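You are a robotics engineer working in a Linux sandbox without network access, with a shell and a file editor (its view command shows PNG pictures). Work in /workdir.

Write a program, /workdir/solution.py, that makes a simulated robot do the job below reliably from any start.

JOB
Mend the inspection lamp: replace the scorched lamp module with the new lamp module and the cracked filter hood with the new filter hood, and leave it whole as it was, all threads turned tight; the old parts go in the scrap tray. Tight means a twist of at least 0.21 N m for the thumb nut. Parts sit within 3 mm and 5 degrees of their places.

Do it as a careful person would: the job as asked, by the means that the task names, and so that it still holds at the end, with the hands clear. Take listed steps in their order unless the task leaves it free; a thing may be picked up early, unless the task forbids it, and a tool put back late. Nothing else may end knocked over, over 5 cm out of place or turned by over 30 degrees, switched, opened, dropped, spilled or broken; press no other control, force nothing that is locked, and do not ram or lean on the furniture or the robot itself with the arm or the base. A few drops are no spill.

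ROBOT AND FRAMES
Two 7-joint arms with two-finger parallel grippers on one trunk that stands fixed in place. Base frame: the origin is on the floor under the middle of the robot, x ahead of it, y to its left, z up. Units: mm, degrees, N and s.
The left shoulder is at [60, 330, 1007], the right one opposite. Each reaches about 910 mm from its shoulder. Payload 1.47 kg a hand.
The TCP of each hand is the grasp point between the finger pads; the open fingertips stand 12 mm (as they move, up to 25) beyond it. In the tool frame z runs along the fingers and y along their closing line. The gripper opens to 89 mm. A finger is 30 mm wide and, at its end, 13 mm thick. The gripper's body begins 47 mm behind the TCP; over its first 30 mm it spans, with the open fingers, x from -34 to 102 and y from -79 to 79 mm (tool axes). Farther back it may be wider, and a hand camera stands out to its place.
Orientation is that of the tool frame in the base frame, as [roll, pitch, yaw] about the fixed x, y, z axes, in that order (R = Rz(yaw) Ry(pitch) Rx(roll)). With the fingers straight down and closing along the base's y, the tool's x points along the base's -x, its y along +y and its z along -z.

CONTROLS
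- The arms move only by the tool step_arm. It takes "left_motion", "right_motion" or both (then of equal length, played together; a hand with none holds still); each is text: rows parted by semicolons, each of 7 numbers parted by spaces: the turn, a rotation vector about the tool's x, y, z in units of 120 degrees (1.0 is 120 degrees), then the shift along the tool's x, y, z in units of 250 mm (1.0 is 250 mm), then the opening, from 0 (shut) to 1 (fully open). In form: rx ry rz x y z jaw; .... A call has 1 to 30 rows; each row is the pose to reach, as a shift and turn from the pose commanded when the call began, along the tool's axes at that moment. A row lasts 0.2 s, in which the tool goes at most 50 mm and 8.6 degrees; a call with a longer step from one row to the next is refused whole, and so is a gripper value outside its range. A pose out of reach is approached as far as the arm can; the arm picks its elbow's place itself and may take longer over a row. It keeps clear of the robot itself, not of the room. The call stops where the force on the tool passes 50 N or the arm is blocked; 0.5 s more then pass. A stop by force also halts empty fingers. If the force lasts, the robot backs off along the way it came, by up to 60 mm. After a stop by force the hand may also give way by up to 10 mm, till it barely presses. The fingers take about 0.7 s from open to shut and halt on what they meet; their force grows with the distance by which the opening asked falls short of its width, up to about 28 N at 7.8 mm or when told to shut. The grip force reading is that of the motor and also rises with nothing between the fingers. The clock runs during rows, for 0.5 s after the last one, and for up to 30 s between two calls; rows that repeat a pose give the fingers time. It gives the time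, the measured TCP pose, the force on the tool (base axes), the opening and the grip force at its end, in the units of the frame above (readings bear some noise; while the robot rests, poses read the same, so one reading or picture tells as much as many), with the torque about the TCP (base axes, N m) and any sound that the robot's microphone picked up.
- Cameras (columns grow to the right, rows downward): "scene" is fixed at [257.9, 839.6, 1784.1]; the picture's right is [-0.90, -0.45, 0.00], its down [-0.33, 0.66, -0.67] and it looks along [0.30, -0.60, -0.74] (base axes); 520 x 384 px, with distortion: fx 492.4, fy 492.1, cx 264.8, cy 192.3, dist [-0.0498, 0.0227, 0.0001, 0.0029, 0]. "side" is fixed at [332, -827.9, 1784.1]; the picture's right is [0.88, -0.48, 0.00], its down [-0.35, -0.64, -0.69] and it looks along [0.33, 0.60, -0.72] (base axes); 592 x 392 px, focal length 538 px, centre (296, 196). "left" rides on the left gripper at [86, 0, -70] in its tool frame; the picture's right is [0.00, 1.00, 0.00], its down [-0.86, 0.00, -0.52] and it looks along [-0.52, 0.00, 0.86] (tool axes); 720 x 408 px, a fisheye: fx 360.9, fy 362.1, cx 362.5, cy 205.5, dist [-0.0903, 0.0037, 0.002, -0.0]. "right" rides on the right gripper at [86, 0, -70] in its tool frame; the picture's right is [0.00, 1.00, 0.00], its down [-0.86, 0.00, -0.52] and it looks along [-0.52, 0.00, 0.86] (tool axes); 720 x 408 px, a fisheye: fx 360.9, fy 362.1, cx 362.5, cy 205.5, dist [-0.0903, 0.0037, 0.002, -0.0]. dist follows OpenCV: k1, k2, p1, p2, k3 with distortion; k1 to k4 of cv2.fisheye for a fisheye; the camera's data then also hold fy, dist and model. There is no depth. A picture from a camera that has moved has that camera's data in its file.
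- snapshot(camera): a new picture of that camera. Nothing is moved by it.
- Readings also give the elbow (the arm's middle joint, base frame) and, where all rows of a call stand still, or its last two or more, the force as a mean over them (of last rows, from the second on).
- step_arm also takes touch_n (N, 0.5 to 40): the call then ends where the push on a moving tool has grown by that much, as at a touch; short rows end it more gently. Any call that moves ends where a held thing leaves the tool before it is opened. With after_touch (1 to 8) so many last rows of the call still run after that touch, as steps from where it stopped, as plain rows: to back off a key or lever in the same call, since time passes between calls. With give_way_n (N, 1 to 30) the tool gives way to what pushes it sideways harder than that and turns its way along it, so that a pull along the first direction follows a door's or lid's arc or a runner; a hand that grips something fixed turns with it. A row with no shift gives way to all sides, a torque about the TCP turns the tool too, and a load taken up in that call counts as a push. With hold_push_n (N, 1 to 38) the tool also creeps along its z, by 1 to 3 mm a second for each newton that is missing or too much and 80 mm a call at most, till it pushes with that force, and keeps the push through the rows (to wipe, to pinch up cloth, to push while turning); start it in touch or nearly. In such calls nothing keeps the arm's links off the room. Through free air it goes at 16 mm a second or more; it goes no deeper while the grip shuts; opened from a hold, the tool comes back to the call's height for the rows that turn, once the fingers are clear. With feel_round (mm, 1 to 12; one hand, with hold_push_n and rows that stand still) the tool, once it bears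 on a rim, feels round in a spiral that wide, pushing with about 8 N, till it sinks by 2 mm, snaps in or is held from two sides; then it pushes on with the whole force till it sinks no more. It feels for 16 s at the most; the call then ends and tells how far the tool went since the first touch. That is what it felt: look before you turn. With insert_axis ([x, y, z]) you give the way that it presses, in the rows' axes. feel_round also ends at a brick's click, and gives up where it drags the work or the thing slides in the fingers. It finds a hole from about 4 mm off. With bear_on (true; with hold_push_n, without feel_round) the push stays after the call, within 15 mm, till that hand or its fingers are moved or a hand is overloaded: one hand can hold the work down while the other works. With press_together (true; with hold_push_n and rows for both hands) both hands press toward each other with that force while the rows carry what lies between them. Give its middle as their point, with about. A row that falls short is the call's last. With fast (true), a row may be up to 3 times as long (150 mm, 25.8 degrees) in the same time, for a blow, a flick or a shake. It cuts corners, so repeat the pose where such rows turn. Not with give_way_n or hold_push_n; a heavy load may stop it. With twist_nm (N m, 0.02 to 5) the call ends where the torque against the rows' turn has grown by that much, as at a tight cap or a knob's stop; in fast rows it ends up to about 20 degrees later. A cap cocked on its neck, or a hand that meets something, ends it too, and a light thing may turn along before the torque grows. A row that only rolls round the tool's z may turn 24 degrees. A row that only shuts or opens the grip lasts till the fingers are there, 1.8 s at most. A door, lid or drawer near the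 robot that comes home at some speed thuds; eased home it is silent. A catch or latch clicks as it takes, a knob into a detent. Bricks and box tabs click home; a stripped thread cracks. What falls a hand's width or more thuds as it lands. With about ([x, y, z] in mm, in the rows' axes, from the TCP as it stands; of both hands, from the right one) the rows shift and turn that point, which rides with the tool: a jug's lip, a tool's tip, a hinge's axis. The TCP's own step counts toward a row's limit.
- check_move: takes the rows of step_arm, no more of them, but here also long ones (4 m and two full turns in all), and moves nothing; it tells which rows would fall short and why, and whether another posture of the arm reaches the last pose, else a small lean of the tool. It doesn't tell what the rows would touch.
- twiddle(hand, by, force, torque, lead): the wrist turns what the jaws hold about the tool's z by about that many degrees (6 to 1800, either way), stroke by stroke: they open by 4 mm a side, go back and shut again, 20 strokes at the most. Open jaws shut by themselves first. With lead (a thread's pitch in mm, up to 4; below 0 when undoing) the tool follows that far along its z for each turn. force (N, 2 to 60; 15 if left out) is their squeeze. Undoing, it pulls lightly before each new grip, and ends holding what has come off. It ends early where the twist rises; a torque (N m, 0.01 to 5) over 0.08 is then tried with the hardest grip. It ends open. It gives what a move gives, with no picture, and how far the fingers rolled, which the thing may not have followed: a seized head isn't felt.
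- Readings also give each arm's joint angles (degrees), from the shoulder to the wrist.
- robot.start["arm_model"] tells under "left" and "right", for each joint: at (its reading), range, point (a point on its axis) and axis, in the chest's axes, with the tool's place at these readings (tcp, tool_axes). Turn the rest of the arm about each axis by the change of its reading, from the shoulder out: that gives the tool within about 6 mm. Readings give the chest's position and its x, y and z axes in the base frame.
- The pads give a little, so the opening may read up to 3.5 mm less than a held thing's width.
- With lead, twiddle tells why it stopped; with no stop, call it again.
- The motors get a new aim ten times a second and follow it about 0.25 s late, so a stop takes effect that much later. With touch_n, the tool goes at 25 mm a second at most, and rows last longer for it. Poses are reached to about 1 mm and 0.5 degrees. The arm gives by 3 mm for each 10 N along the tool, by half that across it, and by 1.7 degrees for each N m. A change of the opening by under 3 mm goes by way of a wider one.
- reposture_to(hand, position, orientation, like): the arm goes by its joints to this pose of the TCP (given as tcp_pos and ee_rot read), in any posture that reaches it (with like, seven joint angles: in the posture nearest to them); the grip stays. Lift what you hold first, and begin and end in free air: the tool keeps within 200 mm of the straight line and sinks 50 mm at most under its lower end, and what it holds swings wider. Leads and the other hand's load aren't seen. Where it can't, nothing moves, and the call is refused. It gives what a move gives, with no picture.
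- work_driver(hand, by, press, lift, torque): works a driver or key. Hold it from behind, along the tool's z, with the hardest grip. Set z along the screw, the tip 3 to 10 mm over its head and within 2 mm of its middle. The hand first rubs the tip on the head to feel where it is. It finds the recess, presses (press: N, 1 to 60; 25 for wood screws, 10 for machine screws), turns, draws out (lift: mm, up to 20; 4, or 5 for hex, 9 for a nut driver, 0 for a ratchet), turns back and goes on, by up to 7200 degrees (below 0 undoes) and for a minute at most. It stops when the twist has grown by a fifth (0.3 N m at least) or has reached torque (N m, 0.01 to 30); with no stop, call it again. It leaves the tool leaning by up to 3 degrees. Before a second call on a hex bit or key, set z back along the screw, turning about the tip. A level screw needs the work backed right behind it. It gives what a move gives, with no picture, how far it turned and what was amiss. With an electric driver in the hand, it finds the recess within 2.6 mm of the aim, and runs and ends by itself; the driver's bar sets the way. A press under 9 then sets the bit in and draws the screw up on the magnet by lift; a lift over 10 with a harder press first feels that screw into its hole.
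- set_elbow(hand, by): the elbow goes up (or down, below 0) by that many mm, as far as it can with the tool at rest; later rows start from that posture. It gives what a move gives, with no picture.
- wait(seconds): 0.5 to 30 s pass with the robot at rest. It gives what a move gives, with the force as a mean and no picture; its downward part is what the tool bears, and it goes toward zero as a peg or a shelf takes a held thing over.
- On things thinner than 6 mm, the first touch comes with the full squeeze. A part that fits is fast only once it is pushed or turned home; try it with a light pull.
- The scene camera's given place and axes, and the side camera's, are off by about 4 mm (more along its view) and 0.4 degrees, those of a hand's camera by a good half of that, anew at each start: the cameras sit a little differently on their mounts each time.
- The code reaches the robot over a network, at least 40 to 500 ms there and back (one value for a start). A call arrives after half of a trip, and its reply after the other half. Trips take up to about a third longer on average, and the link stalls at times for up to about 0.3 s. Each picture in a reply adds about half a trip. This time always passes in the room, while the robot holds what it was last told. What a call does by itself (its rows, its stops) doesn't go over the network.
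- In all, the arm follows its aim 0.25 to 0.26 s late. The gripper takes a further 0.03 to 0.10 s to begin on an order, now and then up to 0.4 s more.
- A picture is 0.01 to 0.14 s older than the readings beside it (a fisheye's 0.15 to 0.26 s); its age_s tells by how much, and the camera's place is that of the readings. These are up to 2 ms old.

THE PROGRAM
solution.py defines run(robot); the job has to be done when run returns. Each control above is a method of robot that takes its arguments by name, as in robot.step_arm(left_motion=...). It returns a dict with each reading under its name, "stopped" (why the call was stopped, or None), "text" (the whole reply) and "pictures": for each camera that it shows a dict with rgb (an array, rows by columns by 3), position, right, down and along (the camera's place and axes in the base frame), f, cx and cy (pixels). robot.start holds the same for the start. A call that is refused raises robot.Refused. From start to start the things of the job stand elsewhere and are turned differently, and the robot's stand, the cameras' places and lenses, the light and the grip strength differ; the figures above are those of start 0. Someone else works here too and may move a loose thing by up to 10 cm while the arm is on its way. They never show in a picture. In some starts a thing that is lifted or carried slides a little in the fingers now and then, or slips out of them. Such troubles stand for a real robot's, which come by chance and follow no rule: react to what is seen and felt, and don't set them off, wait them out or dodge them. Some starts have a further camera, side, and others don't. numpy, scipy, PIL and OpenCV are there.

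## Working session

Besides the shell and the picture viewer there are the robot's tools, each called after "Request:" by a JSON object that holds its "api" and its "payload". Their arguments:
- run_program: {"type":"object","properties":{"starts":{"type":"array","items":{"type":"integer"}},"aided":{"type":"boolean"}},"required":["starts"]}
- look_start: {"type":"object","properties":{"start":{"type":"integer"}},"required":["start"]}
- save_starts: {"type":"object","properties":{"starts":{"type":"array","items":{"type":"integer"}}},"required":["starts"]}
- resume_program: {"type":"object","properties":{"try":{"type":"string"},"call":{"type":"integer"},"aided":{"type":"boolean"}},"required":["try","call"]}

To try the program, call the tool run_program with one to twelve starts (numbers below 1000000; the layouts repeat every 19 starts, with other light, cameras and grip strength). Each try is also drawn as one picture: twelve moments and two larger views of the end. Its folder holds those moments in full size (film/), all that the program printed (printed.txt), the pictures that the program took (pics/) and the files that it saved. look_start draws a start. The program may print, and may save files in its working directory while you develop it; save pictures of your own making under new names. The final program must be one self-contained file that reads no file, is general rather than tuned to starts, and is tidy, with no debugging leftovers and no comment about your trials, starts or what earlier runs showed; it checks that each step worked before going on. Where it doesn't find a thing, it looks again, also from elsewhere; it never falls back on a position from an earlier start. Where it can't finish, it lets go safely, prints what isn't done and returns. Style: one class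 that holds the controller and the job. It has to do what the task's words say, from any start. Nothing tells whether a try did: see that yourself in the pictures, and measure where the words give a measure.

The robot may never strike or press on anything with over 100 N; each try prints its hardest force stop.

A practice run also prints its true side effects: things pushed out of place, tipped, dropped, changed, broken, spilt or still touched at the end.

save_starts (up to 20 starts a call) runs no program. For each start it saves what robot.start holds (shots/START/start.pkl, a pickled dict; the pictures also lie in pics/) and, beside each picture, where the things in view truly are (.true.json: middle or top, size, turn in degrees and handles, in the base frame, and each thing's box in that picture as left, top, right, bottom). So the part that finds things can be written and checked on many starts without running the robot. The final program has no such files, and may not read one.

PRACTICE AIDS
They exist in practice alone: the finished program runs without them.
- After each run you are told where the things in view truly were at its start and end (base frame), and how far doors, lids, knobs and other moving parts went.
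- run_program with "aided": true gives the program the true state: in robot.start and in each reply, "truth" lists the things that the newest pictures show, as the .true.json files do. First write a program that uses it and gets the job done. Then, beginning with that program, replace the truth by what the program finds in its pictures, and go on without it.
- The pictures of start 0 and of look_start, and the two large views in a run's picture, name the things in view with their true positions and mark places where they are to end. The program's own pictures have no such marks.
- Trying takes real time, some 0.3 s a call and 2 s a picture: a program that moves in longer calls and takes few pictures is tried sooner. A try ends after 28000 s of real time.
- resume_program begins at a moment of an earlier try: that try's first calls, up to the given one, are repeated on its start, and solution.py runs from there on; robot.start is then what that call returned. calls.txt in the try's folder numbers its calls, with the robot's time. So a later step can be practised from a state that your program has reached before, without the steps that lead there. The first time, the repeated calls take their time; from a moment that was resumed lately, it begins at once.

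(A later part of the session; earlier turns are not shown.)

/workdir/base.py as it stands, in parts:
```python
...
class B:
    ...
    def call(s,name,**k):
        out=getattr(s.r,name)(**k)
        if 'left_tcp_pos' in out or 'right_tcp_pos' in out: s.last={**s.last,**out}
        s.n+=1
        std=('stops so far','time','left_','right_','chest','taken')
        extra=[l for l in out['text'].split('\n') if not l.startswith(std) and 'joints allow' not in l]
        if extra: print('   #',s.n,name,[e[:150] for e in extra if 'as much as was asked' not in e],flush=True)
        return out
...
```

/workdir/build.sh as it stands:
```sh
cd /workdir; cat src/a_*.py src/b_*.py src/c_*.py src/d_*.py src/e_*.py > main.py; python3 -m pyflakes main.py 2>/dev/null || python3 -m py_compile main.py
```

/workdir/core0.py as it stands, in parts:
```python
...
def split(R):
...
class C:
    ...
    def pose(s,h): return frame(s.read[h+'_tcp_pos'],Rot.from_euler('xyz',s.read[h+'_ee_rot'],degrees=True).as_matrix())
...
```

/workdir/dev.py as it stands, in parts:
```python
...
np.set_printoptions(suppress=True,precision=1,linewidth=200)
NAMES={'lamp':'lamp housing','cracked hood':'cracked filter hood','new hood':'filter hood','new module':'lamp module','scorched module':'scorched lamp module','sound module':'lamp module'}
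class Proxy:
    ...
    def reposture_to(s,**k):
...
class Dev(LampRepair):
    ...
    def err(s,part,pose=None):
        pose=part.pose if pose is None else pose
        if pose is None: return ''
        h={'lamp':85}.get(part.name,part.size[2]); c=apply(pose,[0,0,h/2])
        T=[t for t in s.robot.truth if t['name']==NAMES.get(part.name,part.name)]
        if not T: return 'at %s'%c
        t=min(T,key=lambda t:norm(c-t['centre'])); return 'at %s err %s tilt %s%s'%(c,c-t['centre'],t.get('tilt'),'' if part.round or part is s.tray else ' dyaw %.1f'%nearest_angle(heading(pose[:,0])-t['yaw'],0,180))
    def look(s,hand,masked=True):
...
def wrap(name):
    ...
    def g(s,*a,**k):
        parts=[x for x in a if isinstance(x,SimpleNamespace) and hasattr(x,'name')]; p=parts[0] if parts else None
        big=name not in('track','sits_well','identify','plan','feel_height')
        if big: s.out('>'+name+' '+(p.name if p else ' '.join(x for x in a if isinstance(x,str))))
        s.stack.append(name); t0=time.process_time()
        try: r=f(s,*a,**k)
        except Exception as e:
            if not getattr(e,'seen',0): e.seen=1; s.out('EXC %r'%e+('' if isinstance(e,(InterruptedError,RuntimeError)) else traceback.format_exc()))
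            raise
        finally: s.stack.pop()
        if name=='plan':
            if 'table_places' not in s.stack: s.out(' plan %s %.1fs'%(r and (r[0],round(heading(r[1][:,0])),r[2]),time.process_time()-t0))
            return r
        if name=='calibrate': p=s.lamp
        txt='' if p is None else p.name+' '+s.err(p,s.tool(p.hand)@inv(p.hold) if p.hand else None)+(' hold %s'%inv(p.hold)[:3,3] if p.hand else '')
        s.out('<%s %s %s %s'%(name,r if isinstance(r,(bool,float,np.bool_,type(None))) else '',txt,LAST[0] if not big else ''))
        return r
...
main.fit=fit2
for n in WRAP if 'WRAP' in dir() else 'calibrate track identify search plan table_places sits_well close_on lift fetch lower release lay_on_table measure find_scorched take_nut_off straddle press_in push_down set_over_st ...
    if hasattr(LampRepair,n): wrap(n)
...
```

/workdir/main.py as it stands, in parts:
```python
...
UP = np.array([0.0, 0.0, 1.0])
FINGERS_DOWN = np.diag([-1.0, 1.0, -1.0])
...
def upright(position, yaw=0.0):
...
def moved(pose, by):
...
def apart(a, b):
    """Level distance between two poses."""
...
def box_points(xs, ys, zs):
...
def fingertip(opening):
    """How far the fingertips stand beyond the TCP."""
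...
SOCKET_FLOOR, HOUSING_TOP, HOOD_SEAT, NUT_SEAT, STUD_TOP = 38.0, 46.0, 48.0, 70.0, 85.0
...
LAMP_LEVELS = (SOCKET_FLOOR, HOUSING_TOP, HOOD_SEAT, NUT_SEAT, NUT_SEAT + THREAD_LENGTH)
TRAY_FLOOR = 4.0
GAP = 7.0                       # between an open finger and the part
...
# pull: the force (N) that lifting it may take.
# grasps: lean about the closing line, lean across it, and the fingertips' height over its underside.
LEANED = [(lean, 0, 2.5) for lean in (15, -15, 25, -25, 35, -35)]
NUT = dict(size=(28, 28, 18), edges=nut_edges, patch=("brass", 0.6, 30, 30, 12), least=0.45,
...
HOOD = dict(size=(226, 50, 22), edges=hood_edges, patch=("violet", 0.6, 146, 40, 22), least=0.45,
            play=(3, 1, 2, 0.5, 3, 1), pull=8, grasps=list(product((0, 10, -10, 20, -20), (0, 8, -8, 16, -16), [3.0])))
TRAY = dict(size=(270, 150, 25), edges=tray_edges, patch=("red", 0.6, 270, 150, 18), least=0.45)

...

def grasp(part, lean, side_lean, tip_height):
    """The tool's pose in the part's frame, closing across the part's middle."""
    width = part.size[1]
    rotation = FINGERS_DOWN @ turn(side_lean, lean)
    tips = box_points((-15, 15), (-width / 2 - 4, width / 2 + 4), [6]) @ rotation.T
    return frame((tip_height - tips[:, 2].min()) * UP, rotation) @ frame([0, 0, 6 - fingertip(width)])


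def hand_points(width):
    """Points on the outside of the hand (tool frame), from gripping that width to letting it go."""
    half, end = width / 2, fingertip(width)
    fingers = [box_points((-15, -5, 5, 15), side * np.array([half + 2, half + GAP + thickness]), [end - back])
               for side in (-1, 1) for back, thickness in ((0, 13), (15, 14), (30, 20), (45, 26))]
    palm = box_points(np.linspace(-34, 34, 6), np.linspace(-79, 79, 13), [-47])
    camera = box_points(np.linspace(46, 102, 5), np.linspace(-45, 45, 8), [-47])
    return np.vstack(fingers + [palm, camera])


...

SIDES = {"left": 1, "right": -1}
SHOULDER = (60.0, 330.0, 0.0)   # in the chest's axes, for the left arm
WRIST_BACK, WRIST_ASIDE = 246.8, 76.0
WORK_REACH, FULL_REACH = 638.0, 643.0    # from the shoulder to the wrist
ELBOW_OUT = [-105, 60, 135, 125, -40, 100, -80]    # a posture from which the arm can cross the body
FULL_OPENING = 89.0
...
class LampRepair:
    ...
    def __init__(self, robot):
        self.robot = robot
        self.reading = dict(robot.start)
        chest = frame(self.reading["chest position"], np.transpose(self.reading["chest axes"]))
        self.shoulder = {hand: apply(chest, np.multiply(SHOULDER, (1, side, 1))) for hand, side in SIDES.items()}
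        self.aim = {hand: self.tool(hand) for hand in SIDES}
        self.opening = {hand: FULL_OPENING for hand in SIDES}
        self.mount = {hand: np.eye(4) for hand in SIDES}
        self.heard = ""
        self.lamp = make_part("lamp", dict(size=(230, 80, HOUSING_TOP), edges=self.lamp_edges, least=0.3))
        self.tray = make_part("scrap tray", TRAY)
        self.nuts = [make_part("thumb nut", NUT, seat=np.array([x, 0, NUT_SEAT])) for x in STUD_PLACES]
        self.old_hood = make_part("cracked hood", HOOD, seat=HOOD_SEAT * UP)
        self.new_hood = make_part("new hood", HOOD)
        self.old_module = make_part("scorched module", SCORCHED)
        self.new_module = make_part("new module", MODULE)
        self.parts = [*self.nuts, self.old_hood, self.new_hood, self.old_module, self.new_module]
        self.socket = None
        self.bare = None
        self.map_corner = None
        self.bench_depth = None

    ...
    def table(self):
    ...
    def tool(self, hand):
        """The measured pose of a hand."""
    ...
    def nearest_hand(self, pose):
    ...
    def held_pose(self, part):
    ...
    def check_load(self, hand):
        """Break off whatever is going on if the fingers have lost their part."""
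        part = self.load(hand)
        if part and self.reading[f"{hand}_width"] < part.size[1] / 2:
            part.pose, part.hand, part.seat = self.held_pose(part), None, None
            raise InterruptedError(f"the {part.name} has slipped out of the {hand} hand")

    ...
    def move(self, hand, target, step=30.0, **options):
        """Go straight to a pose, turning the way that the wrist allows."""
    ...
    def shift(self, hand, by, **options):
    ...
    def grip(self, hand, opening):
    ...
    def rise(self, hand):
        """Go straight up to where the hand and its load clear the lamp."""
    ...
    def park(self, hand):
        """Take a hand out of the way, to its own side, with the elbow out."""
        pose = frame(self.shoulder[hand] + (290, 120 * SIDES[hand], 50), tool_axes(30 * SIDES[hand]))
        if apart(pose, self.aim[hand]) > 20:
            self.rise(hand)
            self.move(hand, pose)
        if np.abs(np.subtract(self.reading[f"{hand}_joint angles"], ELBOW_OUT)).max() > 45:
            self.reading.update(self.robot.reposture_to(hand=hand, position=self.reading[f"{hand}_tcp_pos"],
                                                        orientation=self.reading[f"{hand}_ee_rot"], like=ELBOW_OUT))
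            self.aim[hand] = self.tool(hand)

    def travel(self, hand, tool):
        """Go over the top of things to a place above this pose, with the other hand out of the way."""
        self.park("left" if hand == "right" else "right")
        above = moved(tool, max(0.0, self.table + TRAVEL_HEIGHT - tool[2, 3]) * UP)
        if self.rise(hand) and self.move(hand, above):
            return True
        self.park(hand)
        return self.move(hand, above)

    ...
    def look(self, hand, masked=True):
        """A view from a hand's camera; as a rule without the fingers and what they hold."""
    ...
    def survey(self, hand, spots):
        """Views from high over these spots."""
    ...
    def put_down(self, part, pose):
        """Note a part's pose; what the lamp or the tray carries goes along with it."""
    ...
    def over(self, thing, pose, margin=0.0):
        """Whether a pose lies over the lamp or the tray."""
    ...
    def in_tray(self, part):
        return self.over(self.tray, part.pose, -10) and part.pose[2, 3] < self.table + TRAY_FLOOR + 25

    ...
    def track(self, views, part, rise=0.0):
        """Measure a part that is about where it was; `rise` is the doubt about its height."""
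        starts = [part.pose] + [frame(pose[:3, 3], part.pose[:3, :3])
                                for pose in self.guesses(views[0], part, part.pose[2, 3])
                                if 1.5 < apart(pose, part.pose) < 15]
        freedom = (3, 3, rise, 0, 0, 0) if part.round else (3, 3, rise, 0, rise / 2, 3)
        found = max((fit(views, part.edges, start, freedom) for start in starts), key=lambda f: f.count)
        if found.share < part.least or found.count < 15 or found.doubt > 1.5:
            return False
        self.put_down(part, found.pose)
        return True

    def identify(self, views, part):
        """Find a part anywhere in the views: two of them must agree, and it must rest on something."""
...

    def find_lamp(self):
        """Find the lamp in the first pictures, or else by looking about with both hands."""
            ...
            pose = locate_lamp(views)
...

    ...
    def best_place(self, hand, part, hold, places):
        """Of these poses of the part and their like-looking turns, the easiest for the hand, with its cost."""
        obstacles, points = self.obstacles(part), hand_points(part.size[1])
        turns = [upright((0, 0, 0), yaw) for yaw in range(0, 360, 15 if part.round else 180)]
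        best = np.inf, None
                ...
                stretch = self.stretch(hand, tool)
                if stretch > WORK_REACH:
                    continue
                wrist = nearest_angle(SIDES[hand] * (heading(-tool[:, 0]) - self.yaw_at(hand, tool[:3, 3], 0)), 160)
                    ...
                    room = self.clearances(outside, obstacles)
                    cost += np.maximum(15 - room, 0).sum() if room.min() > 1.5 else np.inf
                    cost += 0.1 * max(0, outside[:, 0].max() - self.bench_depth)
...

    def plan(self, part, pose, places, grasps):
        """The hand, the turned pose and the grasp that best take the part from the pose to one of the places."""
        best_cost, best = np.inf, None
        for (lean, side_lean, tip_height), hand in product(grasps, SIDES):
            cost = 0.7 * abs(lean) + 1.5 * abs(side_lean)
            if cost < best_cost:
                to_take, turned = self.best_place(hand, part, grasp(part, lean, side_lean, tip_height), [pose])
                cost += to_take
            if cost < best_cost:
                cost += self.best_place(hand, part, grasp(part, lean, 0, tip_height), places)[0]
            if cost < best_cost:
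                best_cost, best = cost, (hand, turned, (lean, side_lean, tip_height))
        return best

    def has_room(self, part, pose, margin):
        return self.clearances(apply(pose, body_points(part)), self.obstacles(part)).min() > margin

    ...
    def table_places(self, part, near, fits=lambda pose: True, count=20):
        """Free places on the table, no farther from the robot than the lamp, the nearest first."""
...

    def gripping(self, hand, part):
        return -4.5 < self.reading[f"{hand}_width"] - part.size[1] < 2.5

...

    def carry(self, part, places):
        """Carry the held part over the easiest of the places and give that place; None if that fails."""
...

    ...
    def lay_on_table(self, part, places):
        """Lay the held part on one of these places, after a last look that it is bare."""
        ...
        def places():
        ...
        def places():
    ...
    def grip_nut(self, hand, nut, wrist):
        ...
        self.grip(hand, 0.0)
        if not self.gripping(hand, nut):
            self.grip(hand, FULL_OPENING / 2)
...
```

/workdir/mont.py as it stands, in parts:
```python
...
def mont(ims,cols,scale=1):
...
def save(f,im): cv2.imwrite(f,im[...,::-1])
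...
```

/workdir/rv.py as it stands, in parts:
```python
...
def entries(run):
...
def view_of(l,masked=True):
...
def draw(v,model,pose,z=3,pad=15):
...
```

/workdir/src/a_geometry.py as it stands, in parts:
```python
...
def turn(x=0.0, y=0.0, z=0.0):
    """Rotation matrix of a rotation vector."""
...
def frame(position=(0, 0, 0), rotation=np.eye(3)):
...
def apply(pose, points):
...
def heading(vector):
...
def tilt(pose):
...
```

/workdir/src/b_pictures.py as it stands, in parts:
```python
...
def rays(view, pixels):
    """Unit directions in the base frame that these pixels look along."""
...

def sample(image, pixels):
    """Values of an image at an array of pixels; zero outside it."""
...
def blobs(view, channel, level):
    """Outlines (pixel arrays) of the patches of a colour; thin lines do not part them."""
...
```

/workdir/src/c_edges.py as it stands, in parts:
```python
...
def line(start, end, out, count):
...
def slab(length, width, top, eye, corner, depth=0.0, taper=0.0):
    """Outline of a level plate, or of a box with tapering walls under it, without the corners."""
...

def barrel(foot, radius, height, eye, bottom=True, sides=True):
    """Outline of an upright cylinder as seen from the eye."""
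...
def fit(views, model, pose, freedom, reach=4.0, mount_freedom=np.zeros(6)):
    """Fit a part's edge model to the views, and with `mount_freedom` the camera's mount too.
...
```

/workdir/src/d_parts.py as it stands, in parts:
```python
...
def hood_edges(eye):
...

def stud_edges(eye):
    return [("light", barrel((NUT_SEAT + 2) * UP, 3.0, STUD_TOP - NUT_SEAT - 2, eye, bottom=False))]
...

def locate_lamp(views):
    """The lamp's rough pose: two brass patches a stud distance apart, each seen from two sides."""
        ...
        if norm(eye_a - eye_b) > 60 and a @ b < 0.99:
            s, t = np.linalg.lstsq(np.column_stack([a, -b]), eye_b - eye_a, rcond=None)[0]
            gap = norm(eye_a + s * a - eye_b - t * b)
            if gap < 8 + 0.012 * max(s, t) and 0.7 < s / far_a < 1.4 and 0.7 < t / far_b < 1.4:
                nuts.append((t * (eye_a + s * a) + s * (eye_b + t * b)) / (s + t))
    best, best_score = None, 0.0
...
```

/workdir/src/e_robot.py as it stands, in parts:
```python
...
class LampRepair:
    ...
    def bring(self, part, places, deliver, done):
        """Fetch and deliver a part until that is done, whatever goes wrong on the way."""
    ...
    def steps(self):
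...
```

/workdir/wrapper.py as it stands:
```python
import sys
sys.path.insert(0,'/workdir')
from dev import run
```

```bash
cd /workdir && cp wrapper.py solution.py && cp -r src src_024 && python3 - <<'E'
import re
def sub(f,a,b,n=1):
    s=open(f).read(); assert s.count(a)>=1,(f,a); 
    if n==1: assert s.count(a)==1,(f,a,s.count(a))
    open(f,'w').write(s.replace(a,b))
B,C,D,E='src/b_pictures.py','src/c_edges.py','src/d_parts.py','src/e_robot.py'
sub(B,'''def sample(image, pixels):''','''def meeting(eye_a, a, eye_b, b):
    """Where two rays come closest: the point, the gap left, and how far it is along each."""
    s, t = np.linalg.lstsq(np.column_stack([a, -b]), eye_b - eye_a, rcond=None)[0]
    return (t * (eye_a + s * a) + s * (eye_b + t * b)) / (s + t), norm(eye_a + s * a - eye_b - t * b), s, t


def sample(image, pixels):''')
sub(C,'''def barrel(foot,''','''def block(centre, half, eye):
    """Outline of a box from any side: the edges between the faces that are seen and those that are not."""
    rows = []
    for run, a, b in product(range(3), (-1, 1), (-1, 1)):
        along, first, second = np.roll(np.eye(3), -run, axis=0) * [[1], [a], [b]]
        middle = centre + half * (first + second)
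        if ((eye - middle) @ first > 0) != ((eye - middle) @ second > 0):
            rows.append(line(middle - half * along, middle + half * along, first + second, int(half[run] / 3) + 1))
    return np.vstack(rows)


def barrel(foot,''')
sub(D,'''def stud_edges(eye):''','''def tipped_edges(eye):
    """A hood from any side: its body and ears, and its window from above or through the open underside."""
    ears = block(20 * UP, (113, 15, 2), eye)
    edges = [("dark", block(11 * UP, (76.5, 25, 11), eye)), ("dark", ears[np.abs(ears[:, 0]) > 80])]
    if eye[2] > 22 + 0.2 * abs(eye[1]):
        edges += hood_edges(eye)
    elif eye[2] < -0.7 * abs(eye[1]):
        edges.append(("violet", slab(146, 41, 19, eye, corner=2, depth=19)))
    return edges


def stud_edges(eye):''')
sub(D,'''            s, t = np.linalg.lstsq(np.column_stack([a, -b]), eye_b - eye_a, rcond=None)[0]
            gap = norm(eye_a + s * a - eye_b - t * b)
''','''            point, gap, s, t = meeting(eye_a, a, eye_b, b)
''')
sub(D,'''nuts.append((t * (eye_a + s * a) + s * (eye_b + t * b)) / (s + t))''','nuts.append(point)')
sub(D,'''def locate_lamp(views):''','''def guess_bars(views, channel, level, length):
    """Poses whose x runs along a patch of about that length, its ends being seen in two views."""
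    sights = []
    for view in views:
        for outline in blobs(view, channel, level):
            run = (outline - outline.mean(axis=0)) @ np.linalg.svd(outline - outline.mean(axis=0), False)[2][0]
            if np.ptp(run) > 40:
                ends = [outline[side * run > (side * run).max() - 0.05 * np.ptp(run)].mean(axis=0) for side in (-1, 1)]
                sights.append((view.camera[:3, 3], rays(view, ends)))
    poses = []
    for ((eye_a, a), (eye_b, b)), order in product(combinations(sights, 2), (1, -1)):
        if norm(eye_a - eye_b) > 60:
            (start, gap, s, _), (end, other_gap, t, _) = (meeting(eye_a, a[k], eye_b, b[::order][k]) for k in (0, 1))
            if max(gap, other_gap) < 12 and min(s, t) > 100 and abs(norm(end - start) / length - 1) < 0.2:
                pitch = np.degrees(np.arcsin((start - end)[2] / norm(end - start)))
                poses.append(frame((start + end) / 2, turn(z=heading(end - start)) @ turn(y=pitch)))
    return poses


def locate_lamp(views):''')
E
bash build.sh; cat > tip1.py <<'E'
from rv import *
import time
L=entries('024_start14')[-22:]
V=[view_of(l) for l in L]
for n in (2,4,7):
  for ch,lev,ln in (('violet',0.6,146),('violet',0.4,146),('dark',-1.1,226)):
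    g=guess_bars(V[:n],ch,lev,ln); g=[p for p in g if 720<p[2,3]<860 and p[1,3]>0]
    print(n,ch,lev,len(g),[(p[:3,3].round(),round(heading(p[:,0])),round(tilt(p))) for p in g[:4]])
g=[p for p in guess_bars(V[:4],'violet',0.6,146) if 720<p[2,3]<860 and p[1,3]>0][0]
for roll in range(0,360,30):
    t=time.time()
    f=fit(V[:4],tipped_edges,g@frame(rotation=turn(x=roll))@frame(-16*UP),(8,8,8,20,6,6),reach=10)
    print(roll,apply(f.pose,11*UP),round(tilt(f.pose)),f.pose[:3,2],round(f.share,2),f.count,round(f.doubt,2),round(time.time()-t,2))
    if roll==0 or f.count>best.count: best=f
save('v/t.png',mont([draw(V[k],tipped_edges,best.pose) for k in (0,1,2,3,6,7,12)],7))
E
python3 tip1.py
```

```text
2 violet 0.6 0 []
2 violet 0.4 0 []
2 dark -1.1 0 []
4 violet 0.6 1 [(array([689., 200., 763.]), -4, 18)]
4 violet 0.4 1 [(array([688., 201., 766.]), -4, 13)]
4 dark -1.1 0 []
7 violet 0.6 1 [(array([689., 200., 763.]), -4, 18)]
7 violet 0.4 2 [(array([688., 201., 766.]), -4, 13), (array([600., 548., 745.]), 8, 0)]
7 dark -1.1 6 [(array([678., 786., 747.]), 6, 5), (array([696., 154., 756.]), 18, 3), (array([677., 774., 753.]), 9, 8), (array([684., 822., 722.]), -27, 15)]
0 [691.8 193.9 742.5] 13 [0.1 0.2 1. ] 0.27 207 0.66 0.04
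30 [685.5 195.7 753.7] 36 [ 0.2 -0.6  0.8] 0.24 188 0.86 0.04
60 [695.4 201.7 729.5] 73 [-0.  -1.   0.3] 0.38 290 0.76 0.04
90 [694.3 204.8 742.2] 89 [-0. -1.  0.] 0.39 212 0.83 0.04
120 [688.8 199.7 766.8] 114 [-0.  -0.9 -0.4] 0.63 391 0.56 0.05
150 [695.8 199.6 767.5] 114 [-0.1 -0.9 -0.4] 0.44 339 0.6 0.06
180 [687.6 199.  766. ] 158 [-0.2 -0.3 -0.9] 0.24 184 0.73 0.07
210 [696.5 194.6 752.8] 138 [-0.1  0.7 -0.7] 0.25 193 0.71 0.04
240 [700.  193.3 746. ] 141 [-0.1  0.6 -0.8] 0.32 196 0.83 0.04
270 [683.2 195.2 786.7] 96 [ 0.   1.  -0.1] 0.31 145 0.83 0.04
300 [682.9 198.4 762.4] 65 [0.1 0.9 0.4] 0.3 234 0.83 0.04
330 [688.2 195.4 752. ] 46 [0.1 0.7 0.7] 0.23 175 0.8 0.04
```

View /workdir/v/t.png

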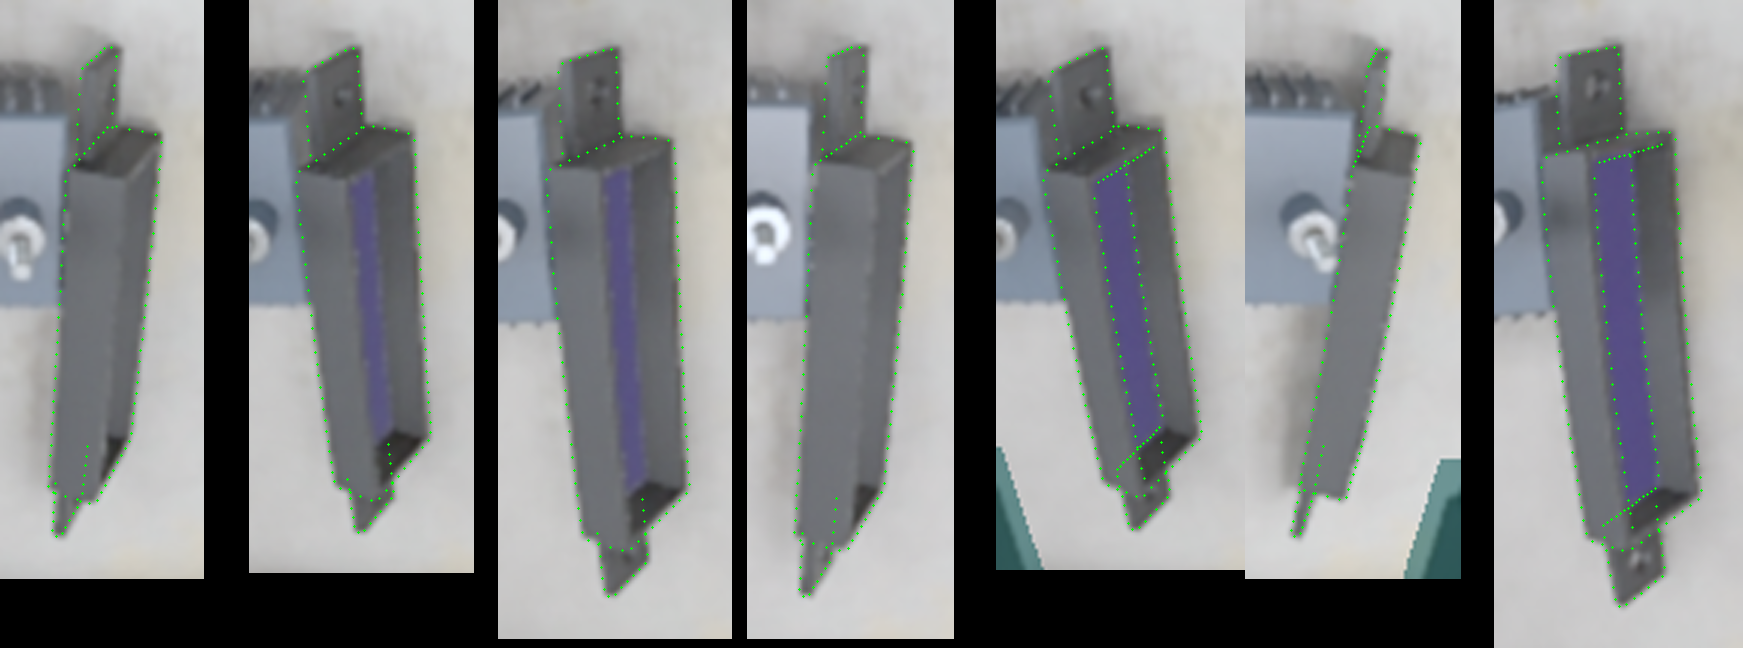

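```bash
cd /workdir && cat > ed.py <<'E'
def sub(f,a,b,n=1):
    s=open(f).read(); assert s.count(a)==n,(f,a,s.count(a))
    open(f,'w').write(s.replace(a,b))
def between(f,a,b,new):
    s=open(f).read(); i=s.index(a); j=s.index(b,i); open(f,'w').write(s[:i]+new+s[j:])
A,B,C,D,E=['/workdir/src/%s.py'%n for n in 'a_geometry b_pictures c_edges d_parts e_robot'.split()]
E
python3 - <<'EOF'
from ed import *
between(D,'def guess_bars(','def locate_lamp(','''def guess_tipped(views):
    """Poses whose x runs along a violet patch as long as a hood's window, its ends being seen in two views."""
    channel, strength, length, _, _ = HOOD["patch"]
    sights = []
    for view in views:
        for outline in blobs(view, channel, strength):
            run = outline @ np.linalg.svd(outline - outline.mean(axis=0), False)[2][0]
            if np.ptp(run) > 40:
                ends = [outline[np.abs(run - end) < 0.05 * np.ptp(run)].mean(axis=0) for end in (run.min(), run.max())]
                sights.append((view.camera[:3, 3], rays(view, ends)))
    poses = []
    for ((eye_a, a), (eye_b, b)), order in product(combinations(sights, 2), (1, -1)):
        if norm(eye_a - eye_b) > 60:
            (start, gap, s, _), (end, other_gap, t, _) = (meeting(eye_a, a[k], eye_b, b[::order][k]) for k in (0, 1))
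            if max(gap, other_gap) < 12 and min(s, t) > 100 and abs(norm(end - start) / length - 1) < 0.2:
                pitch = np.degrees(np.arcsin((start - end)[2] / norm(end - start)))
                poses.append(frame((start + end) / 2, turn(z=heading(end - start)) @ turn(y=pitch)))
    return poses


''')
between(D,'def grasp(part,','def hand_points(','''def grasp(part, lean, side_lean, tip_height, along=0.0, face=0):
    """The tool's pose in the part's frame; `face` counts quarter turns about the part's length, from its top."""
    width, height = part.size[1:][::-1 if face % 2 else 1]
    rolled = frame((along, 0, part.size[2] / 2), turn(x=90 * face)) @ frame(-height / 2 * UP)
    rotation = FINGERS_DOWN @ turn(side_lean, lean)
    tips = box_points((-15, 15), (-width / 2 - 4, width / 2 + 4), [6]) @ rotation.T
    return rolled @ frame((tip_height - tips[:, 2].min()) * UP, rotation) @ frame([0, 0, 6 - fingertip(width)])


def span(part, hold):
    """How wide the part is between the fingers."""
    return np.abs(hold[1:3, 1]) @ part.size[1:]


''')
sub(D,'''    return np.vstack(fingers + [palm, camera])''','''    wrist = box_points((-40, 40), (-40, 40), (-150, -250))
    return np.vstack(fingers + [palm, camera, wrist])''')
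sub(D,'''# grasps: lean about the closing line, lean across it, and the fingertips' height over its underside.
''','''# grasps: lean about the closing line, lean across it, and the fingertips' height over its underside;
#         for a tipped hood also the place along it and the face.
''')
sub(D,'''TRAY = dict(''','''TIPPED_GRASPS = [(lean, side_lean, (50 if face % 2 else 22) - depth, along, face)
                 for lean, side_lean, depth, along, face
                 in product((0, -15), (0, 10, -10, 20, -20), (19, 13), (-22, -38, -54), range(4))]
TRAY = dict(''')

between(E,'        if np.abs(np.subtract(self.reading[f"{hand}_joint angles"], ELBOW_OUT))','    def travel(','''        for _ in range(4):
            if np.abs(np.subtract(self.reading[f"{hand}_joint angles"], ELBOW_OUT)).max() < 45:
                break
            try:
                self.reading.update(self.robot.reposture_to(hand=hand, position=self.reading[f"{hand}_tcp_pos"],
                                                            orientation=self.reading[f"{hand}_ee_rot"], like=ELBOW_OUT))
                self.aim[hand] = self.tool(hand)
            except self.robot.Refused:
                self.shift(hand, (15, 0, 0))

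''')
sub(E,'''< part.size[1] / 2:
            part.pose, part.hand, part.seat''','''< span(part, part.hold) / 2:
            part.pose, part.hand, part.seat''')
sub(E,'''        self.park("left" if hand == "right" else "right")''','''        self.park(OTHER[hand])''')
sub(E,'''SIDES = {"left": 1, "right": -1}
''','''SIDES = {"left": 1, "right": -1}
OTHER = {"left": "right", "right": "left"}
''')
between(E,'    def identify(self','    def find_lamp(','''    def may_lie_at(self, part, pose):
        """Whether a pose is clear of the part's twins."""
        return all(apart(pose, other.pose) > 20 for other in self.parts
                   if other is not part and other.patch is part.patch and other.pose is not None)

    def floors(self, part, pose):
        """The heights over the table at which the part may lie level there."""
        if part is not self.tray and self.over(self.tray, pose):
            return [TRAY_FLOOR, TRAY_FLOOR + self.old_hood.size[2]] if part.round else [TRAY_FLOOR]
        if part is not self.lamp and self.over(self.lamp, pose):
            return LAMP_LEVELS if part.round else [HOOD_SEAT]
        return [0.0]

    def identify(self, views, part):
        """Find a part that lies level anywhere in the views; two of them must agree."""
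        levels = (0,) if part.pose is None else (0, SOCKET_FLOOR + 4, NUT_SEAT)
        sights = [(view, pose) for view in views for level in levels
                  for pose in self.guesses(view, part, self.table + level)
                  if level == 0 or part is not self.lamp and self.over(self.lamp, pose)]
        freedom = (6, 6, 10, 0, 0, 0) if part.round else (6, 6, 10, 3, 3, 5) if part.loose else (6, 6, 0, 0, 0, 5)
        matches = []
        for (first, pose), (second, other) in combinations(sights, 2):
            if (first is second or norm((pose - other)[:3, 3]) > 14
                    or any(norm((pose - known.pose)[:3, 3]) < 14 for known in matches)):
                continue
            found = fit([first, second], part.edges, pose, freedom, reach=8)
            height = found.pose[2, 3] - self.table
            floor = min(self.floors(part, found.pose), key=lambda level: abs(level - height))
            if (found.share > part.least + 0.1 and found.doubt < 2.5 and self.may_lie_at(part, found.pose)
                    and abs(height - floor) < 6 and tilt(found.pose) < 4):
                flat = upright([*found.pose[:2, 3], self.table + floor], heading(found.pose[:, 0]))
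                matches.append(fit([first, second], part.edges, flat, np.multiply(freedom, (1, 1, 0, 0, 0, 1)), 6))
        if not matches:
            return False
        best = min(matches, key=lambda f: -f.share if part.pose is None else apart(f.pose, part.pose))
        self.put_down(part, best.pose)
        return True

    def identify_tipped(self, views, hood):
        """Find a hood in any attitude."""
        guesses = [pose for pose in guess_tipped(views)
                   if -10 < pose[2, 3] - self.table < 130 and self.may_lie_at(hood, pose)]
        for guess in sorted(guesses, key=lambda pose: apart(pose, hood.pose))[:6]:
            near = sorted(views, key=lambda view: apart(view.camera, guess))[:8]
            starts = [guess @ frame(rotation=turn(x=roll)) @ frame(-16 * UP) for roll in range(0, 360, 20)]
            for reach in (10, 5):
                fits = [fit(near, tipped_edges, start, (8, 8, 8, 15, 6, 6), reach) for start in starts]
                fits.sort(key=lambda f: -f.share)
                starts = [found.pose for found in fits[:4]]
            if fits[0].share > 0.5 and self.may_lie_at(hood, fits[0].pose):
                hood.pose, hood.edges = fits[0].pose, tipped_edges
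                return True
        return False

    def search(self, part):
        """Look for a part where it was last seen, then all over the table."""
        last = (self.lamp if part.pose is None else part).pose
        hand, (x, y) = self.nearest_hand(last), last[:2, 3]
        rounds = [(hand, [(x, y - 60), (x, y + 60)]), (hand, [(x + 70, y + 150), (x + 70, y - 150)])]
        x, y = self.lamp.pose[:2, 3]
        for ahead, hand in product((0, -150, 110), (hand, OTHER[hand])):
            rounds.append((hand, [(x + ahead, y + SIDES[hand] * aside) for aside in (0, 130, 260)]))
        may_be_tipped, seen = part.patch is HOOD["patch"] and part.pose is not None, []
        if may_be_tipped:
            part.edges = hood_edges
        for hand, spots in rounds:
            views = self.survey(hand, spots)
            seen += views
            if part is not self.lamp and not self.track(views, self.lamp):
                self.identify(views, self.lamp)
            if self.identify(views, part) or may_be_tipped and len(seen) > 2 and self.identify_tipped(seen, part):
                return
        raise RuntimeError(f"the {part.name} is nowhere to be seen")

''')
sub(E,'''part.loose else''','''part.patch is HOOD["patch"] else''') if 0 else None
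sub(E,'''        freedom = (6, 6, 10, 0, 0, 0) if part.round else (6, 6, 10, 3, 3, 5) if part.loose else (6, 6, 0, 0, 0, 5)
''','''        freedom = (6, 6, 10, 0, 0, 0) if part.round else (6, 6, 10, 3, 3, 5) if is_hood(part) else (6, 6, 0, 0, 0, 5)
''')
sub(E,'''part.patch is HOOD["patch"] and part.pose''','''is_hood(part) and part.pose''')
sub(D,'''def grasp(part,''','''def is_hood(part):
    return part.patch is HOOD["patch"]


def grasp(part,''')
sub(D,'''size=(230''','''size=(230''',0)
sub(E,'''edges=self.lamp_edges, least=0.3))''','''edges=self.lamp_edges, patch=None, least=0.3))''')
sub(E,'''        freedom = (3, 3, rise, 0, 0, 0) if part.round else (3, 3, rise, 0, rise / 2, 3)
''','''        freedom = ((3, 3, rise, 0, 0, 0) if part.round else (2, 2, 2, 2, 1, 1) if part.edges is tipped_edges else
                   (3, 3, rise, 0, rise / 2, 3))
''')
sub(E,'''        return self.over(self.tray, part.pose, -10) and part.pose[2, 3] < self.table + TRAY_FLOOR + 25''',
'''        return (self.over(self.tray, part.pose, -10) and part.edges is not tipped_edges
                and part.pose[2, 3] < self.table + TRAY_FLOOR + 25)''')
sub(E,'hand_points(part.size[1])\n        turns','hand_points(span(part, hold))\n        turns')
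sub(E,'''                if stretch > WORK_REACH:
''','''                if stretch > WORK_REACH or tilt(tool @ frame(rotation=FINGERS_DOWN)) > 45:
''')
sub(E,'''if room.min() > 1.5 else np.inf''','''if min(*room, outside[:, 2].min() - self.table) > 1.5 else np.inf''')
between(E,'    def plan(self','    def has_room(','''    def plan(self, part, pose, places, grasps):
        """The hand, the turned pose and the grasp that best take the part from the pose, to one of any places given."""
        best_cost, best = np.inf, None
        for (lean, side_lean, *where), hand in product(grasps, SIDES):
            cost = 0.7 * abs(lean) + 1.5 * abs(side_lean)
            if cost < best_cost:
                to_take, turned = self.best_place(hand, part, grasp(part, lean, side_lean, *where), [pose])
                cost += to_take
            if cost < best_cost and places is not None:
                cost += self.best_place(hand, part, grasp(part, lean, 0, *where), places)[0]
            if cost < best_cost:
                best_cost, best = cost, (hand, turned, (lean, side_lean, *where))
        return best

''')
between(E,'    def gripping(self','    def carry(self','''    def gripping(self, hand, width):
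        return -4.5 < self.reading[f"{hand}_width"] - width < 2.5

    def take_hold(self, hand, part, hold):
        """Note that the shut fingers have the part, centred between them and squared up as in `hold`."""
        in_hand = inv(hold)
        in_hand[[0, 2], 3] = (inv(self.tool(hand)) @ part.pose)[[0, 2], 3]
        part.hand, part.hold = hand, inv(in_hand)

    def let_go(self, part):
        """Open the fingers and go up; the part is taken to stay where the hand had it."""
        hand = part.hand
        part.pose, part.hand = self.held_pose(part), None
        self.grip(hand, span(part, part.hold) + 2 * GAP)
        self.rise(hand)

    def sits_well(self, part):
        """See how the held part sits in the fingers; true if squarely and deep enough to be fitted."""
        view, expected = self.look(part.hand, masked=False), self.held_pose(part)
        found = max((fit([view], part.edges, moved(expected, -slide * UP), part.play, reach=3)
                     for slide in (0, 3, 6, 9, 12)), key=lambda f: f.count)
        if found.share < part.least:
            return False
        part.hold = inv(found.pose) @ self.tool(part.hand)
        overlap = part.size[2] - apply(part.hold, hand_points(part.size[1]))[:, 2].min()
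        return self.gripping(part.hand, part.size[1]) and overlap > 5

    def close_on(self, hand, part, hold, width):
        """Come down over a part, following it by eye, and shut the fingers on it."""
        self.opening[hand] = span(part, hold) + 2 * GAP
        out = -(part.pose @ hold)[:3, 2] if part.edges is tipped_edges else UP
        self.travel(hand, moved(part.pose @ hold, 40 * out))
        for height in (30.0, 0.0, None):
            before = part.pose
            if not self.track([self.look(hand)], part) or apart(before, part.pose) > (8 if height else 3):
                break
            if height is None:
                self.move(hand, part.pose @ hold, step=2)
                self.grip(hand, 0.0)
                if self.gripping(hand, width):
                    return True
                self.grip(hand, span(part, hold) + 2 * GAP)
            elif not self.move(hand, moved(part.pose @ hold, height * out), step=10 if height else 3, touch_n=5):
                break
        print(f"the {part.name} is not where it was")
        self.search(part)
        return False

    def lift(self, part):
        """Draw the gripped part up, unless it sticks."""
        hand = part.hand
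        if not self.shift(hand, 24 * UP, step=2.5, touch_n=part.pull):
            print(f"the {part.name} does not come free")
            self.move(hand, part.pose @ part.hold, step=2, touch_n=5)
            self.let_go(part)
            return False
        part.seat = None
        self.rise(hand)
        self.sits_well(part)
        return True

    def pick(self, part, choice):
        """Pick a part up as planned."""
        if choice is None:
            print(f"no hand can take the {part.name} from where it seems to be")
            self.search(part)
            return False
        hand, part.pose, (lean, side_lean, *where) = choice
        square = grasp(part, lean, 0, *where)
        if not self.close_on(hand, part, grasp(part, lean, side_lean, *where), span(part, square)):
            return False
        self.take_hold(hand, part, square)
        return self.lift(part)

    def hand_over(self, hood):
        """Let the other hand take the held hood by its top, toward its other end."""
        giver, taker, side = hood.hand, OTHER[hood.hand], SIDES[hood.hand]
        hold = upright((hood.hold[0, 3] + 74, 0, 0), 180) @ grasp(hood, 0, 0, 5.0)
        spot = (self.lamp.pose[0, 3] - 40, 0, self.table + 230)
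        poses = [frame(spot, turn(z=yaw) @ turn(x=roll)) for yaw, roll in product((0, 180), (-90, -45, 45, 90))]
        pose = max(poses, key=lambda p: (p @ hood.hold)[:3, 2] @ (0, -side, -1) + (p @ hold)[:3, 2] @ (0, side, -1))
        self.opening[taker] = FULL_OPENING
        self.shift(giver, 80 * UP, step=20)
        if not (self.move(giver, pose @ hood.hold, step=20)
                and self.move(taker, self.held_pose(hood) @ hold @ frame(-70 * UP))
                and self.move(taker, self.held_pose(hood) @ hold, step=5, touch_n=5)):
            raise RuntimeError(f"the hands cannot pass the {hood.name} over")
        self.grip(taker, 0.0)
        self.check_load(giver)
        hood.pose = self.held_pose(hood)
        self.take_hold(taker, hood, hold)
        self.grip(giver, FULL_OPENING)
        self.move(giver, self.aim[giver] @ frame(-90 * UP), step=15)

    def set_upright(self, hood):
        """Pick up a hood that lies tipped and lay it flat on the table."""
        near = hood.pose
        if self.pick(hood, self.plan(hood, hood.pose, None, TIPPED_GRASPS)):
            if hood.hold[2, 2] > -0.7:
                self.hand_over(hood)
            hood.edges = hood_edges
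            self.lay_on_table(hood, self.table_places(hood, near))

    def fetch(self, part, places):
        """Pick a part up so that it can go to one of the places; if no grasp does that, move it nearer."""
        if part.edges is tipped_edges:
            self.set_upright(part)
            return False
        choice, stops = self.plan(part, part.pose, places, part.grasps), None
        if choice is None and places:
            plain = [g for g in part.grasps if g[1] == 0 and (g[0] == 0 or not part.round)]
            stops = self.table_places(part, frame((part.pose + places[0])[:3, 3] / 2),
                                      lambda pose: self.plan(part, pose, places, plain))
            choice = self.plan(part, part.pose, stops, part.grasps)
        if self.pick(part, choice) and stops:
            self.lay_on_table(part, stops)
        return part.hand is not None

''')
sub(E,'self.gripping(hand, nut)','self.gripping(hand, nut.size[1])')
EOF
bash build.sh; awk 'length>120{print FILENAME": "FNR}' main.py
```

```text
main.py: 709
main.py: 917
main.py: 935
```

```bash
cd /workdir && python3 - <<'EOF'
from ed import *
sub(E,'''        self.grip(taker, 0.0)
        self.check_load(giver)
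''','''        self.grip(taker, 0.0)
        self.check_load(giver)
        if not self.gripping(taker, hood.size[1]):
            raise RuntimeError(f"the {taker} hand does not get hold of the {hood.name}")
''')
s=open('dev.py').read()
s=s.replace("set_upright inspect'","set_upright inspect identify_tipped hand_over'").replace("('track','sits_well','identify','plan','feel_height')","('track','sits_well','identify','plan','feel_height','identify_tipped')")
s=s.replace("c-t['centre'],t.get('tilt'),","c-t['centre'],'%s/%.0f'%(t.get('tilt'),tilt(pose)),")
open('dev.py','w').write(s)
EOF
bash build.sh; cat > drops.py <<'E'
import sys; sys.path.insert(0,'/workdir')
from dev import *
def run(robot):
    s=Dev(robot); rng=np.random.default_rng(int(abs(robot.start['left_tcp_pos'][0]*1000)))
    try:
        st=s.steps()
        for name,f in st[:5 if rng.random()<0.6 else 1]: f()
        hood=s.new_hood
        for k in range(6):
            state={}
            def places():
                r=np.random.default_rng(seed)
                return [upright(apply(s.lamp.pose,[r.uniform(-130,130),r.uniform(-60,60),48]),r.uniform(0,180) if r.random()<.5 else 90+r.uniform(-15,15))]
            seed=rng.integers(1e9)
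            def deliver():
                if s.carry(hood,places()) is None: return
                h=hood.hand; hood.pose=s.held_pose(hood); hood.hand=None; s.grip(h,70); state['n']=s.robot.n; state['t']=s.robot.t
                s.out('DROP'); s.look(h); t=[t for t in s.robot.truth if t['name']=='filter hood']
                print('drop',k,t and (np.array(t[0]['centre'])-s.lamp.pose[:3,3]).round(),t and (t[0]['yaw'],t[0]['tilt']),end=' ')
                raise InterruptedError('')
            s.bring(hood,places,deliver,lambda: state and hood.hand is None and hood.edges is hood_edges)
            print('   ok %.0f s'%(s.robot.t-state['t']))
    except Exception as e:
        print('FAILED',repr(e)); s.out(traceback.format_exc())
    finally: pickle.dump(s.log,open('log.pkl','wb'))
E
cat > solution.py <<'E'
import sys
sys.path.insert(0,'/workdir')
from drops import run
E
```

```text
(no output)
```

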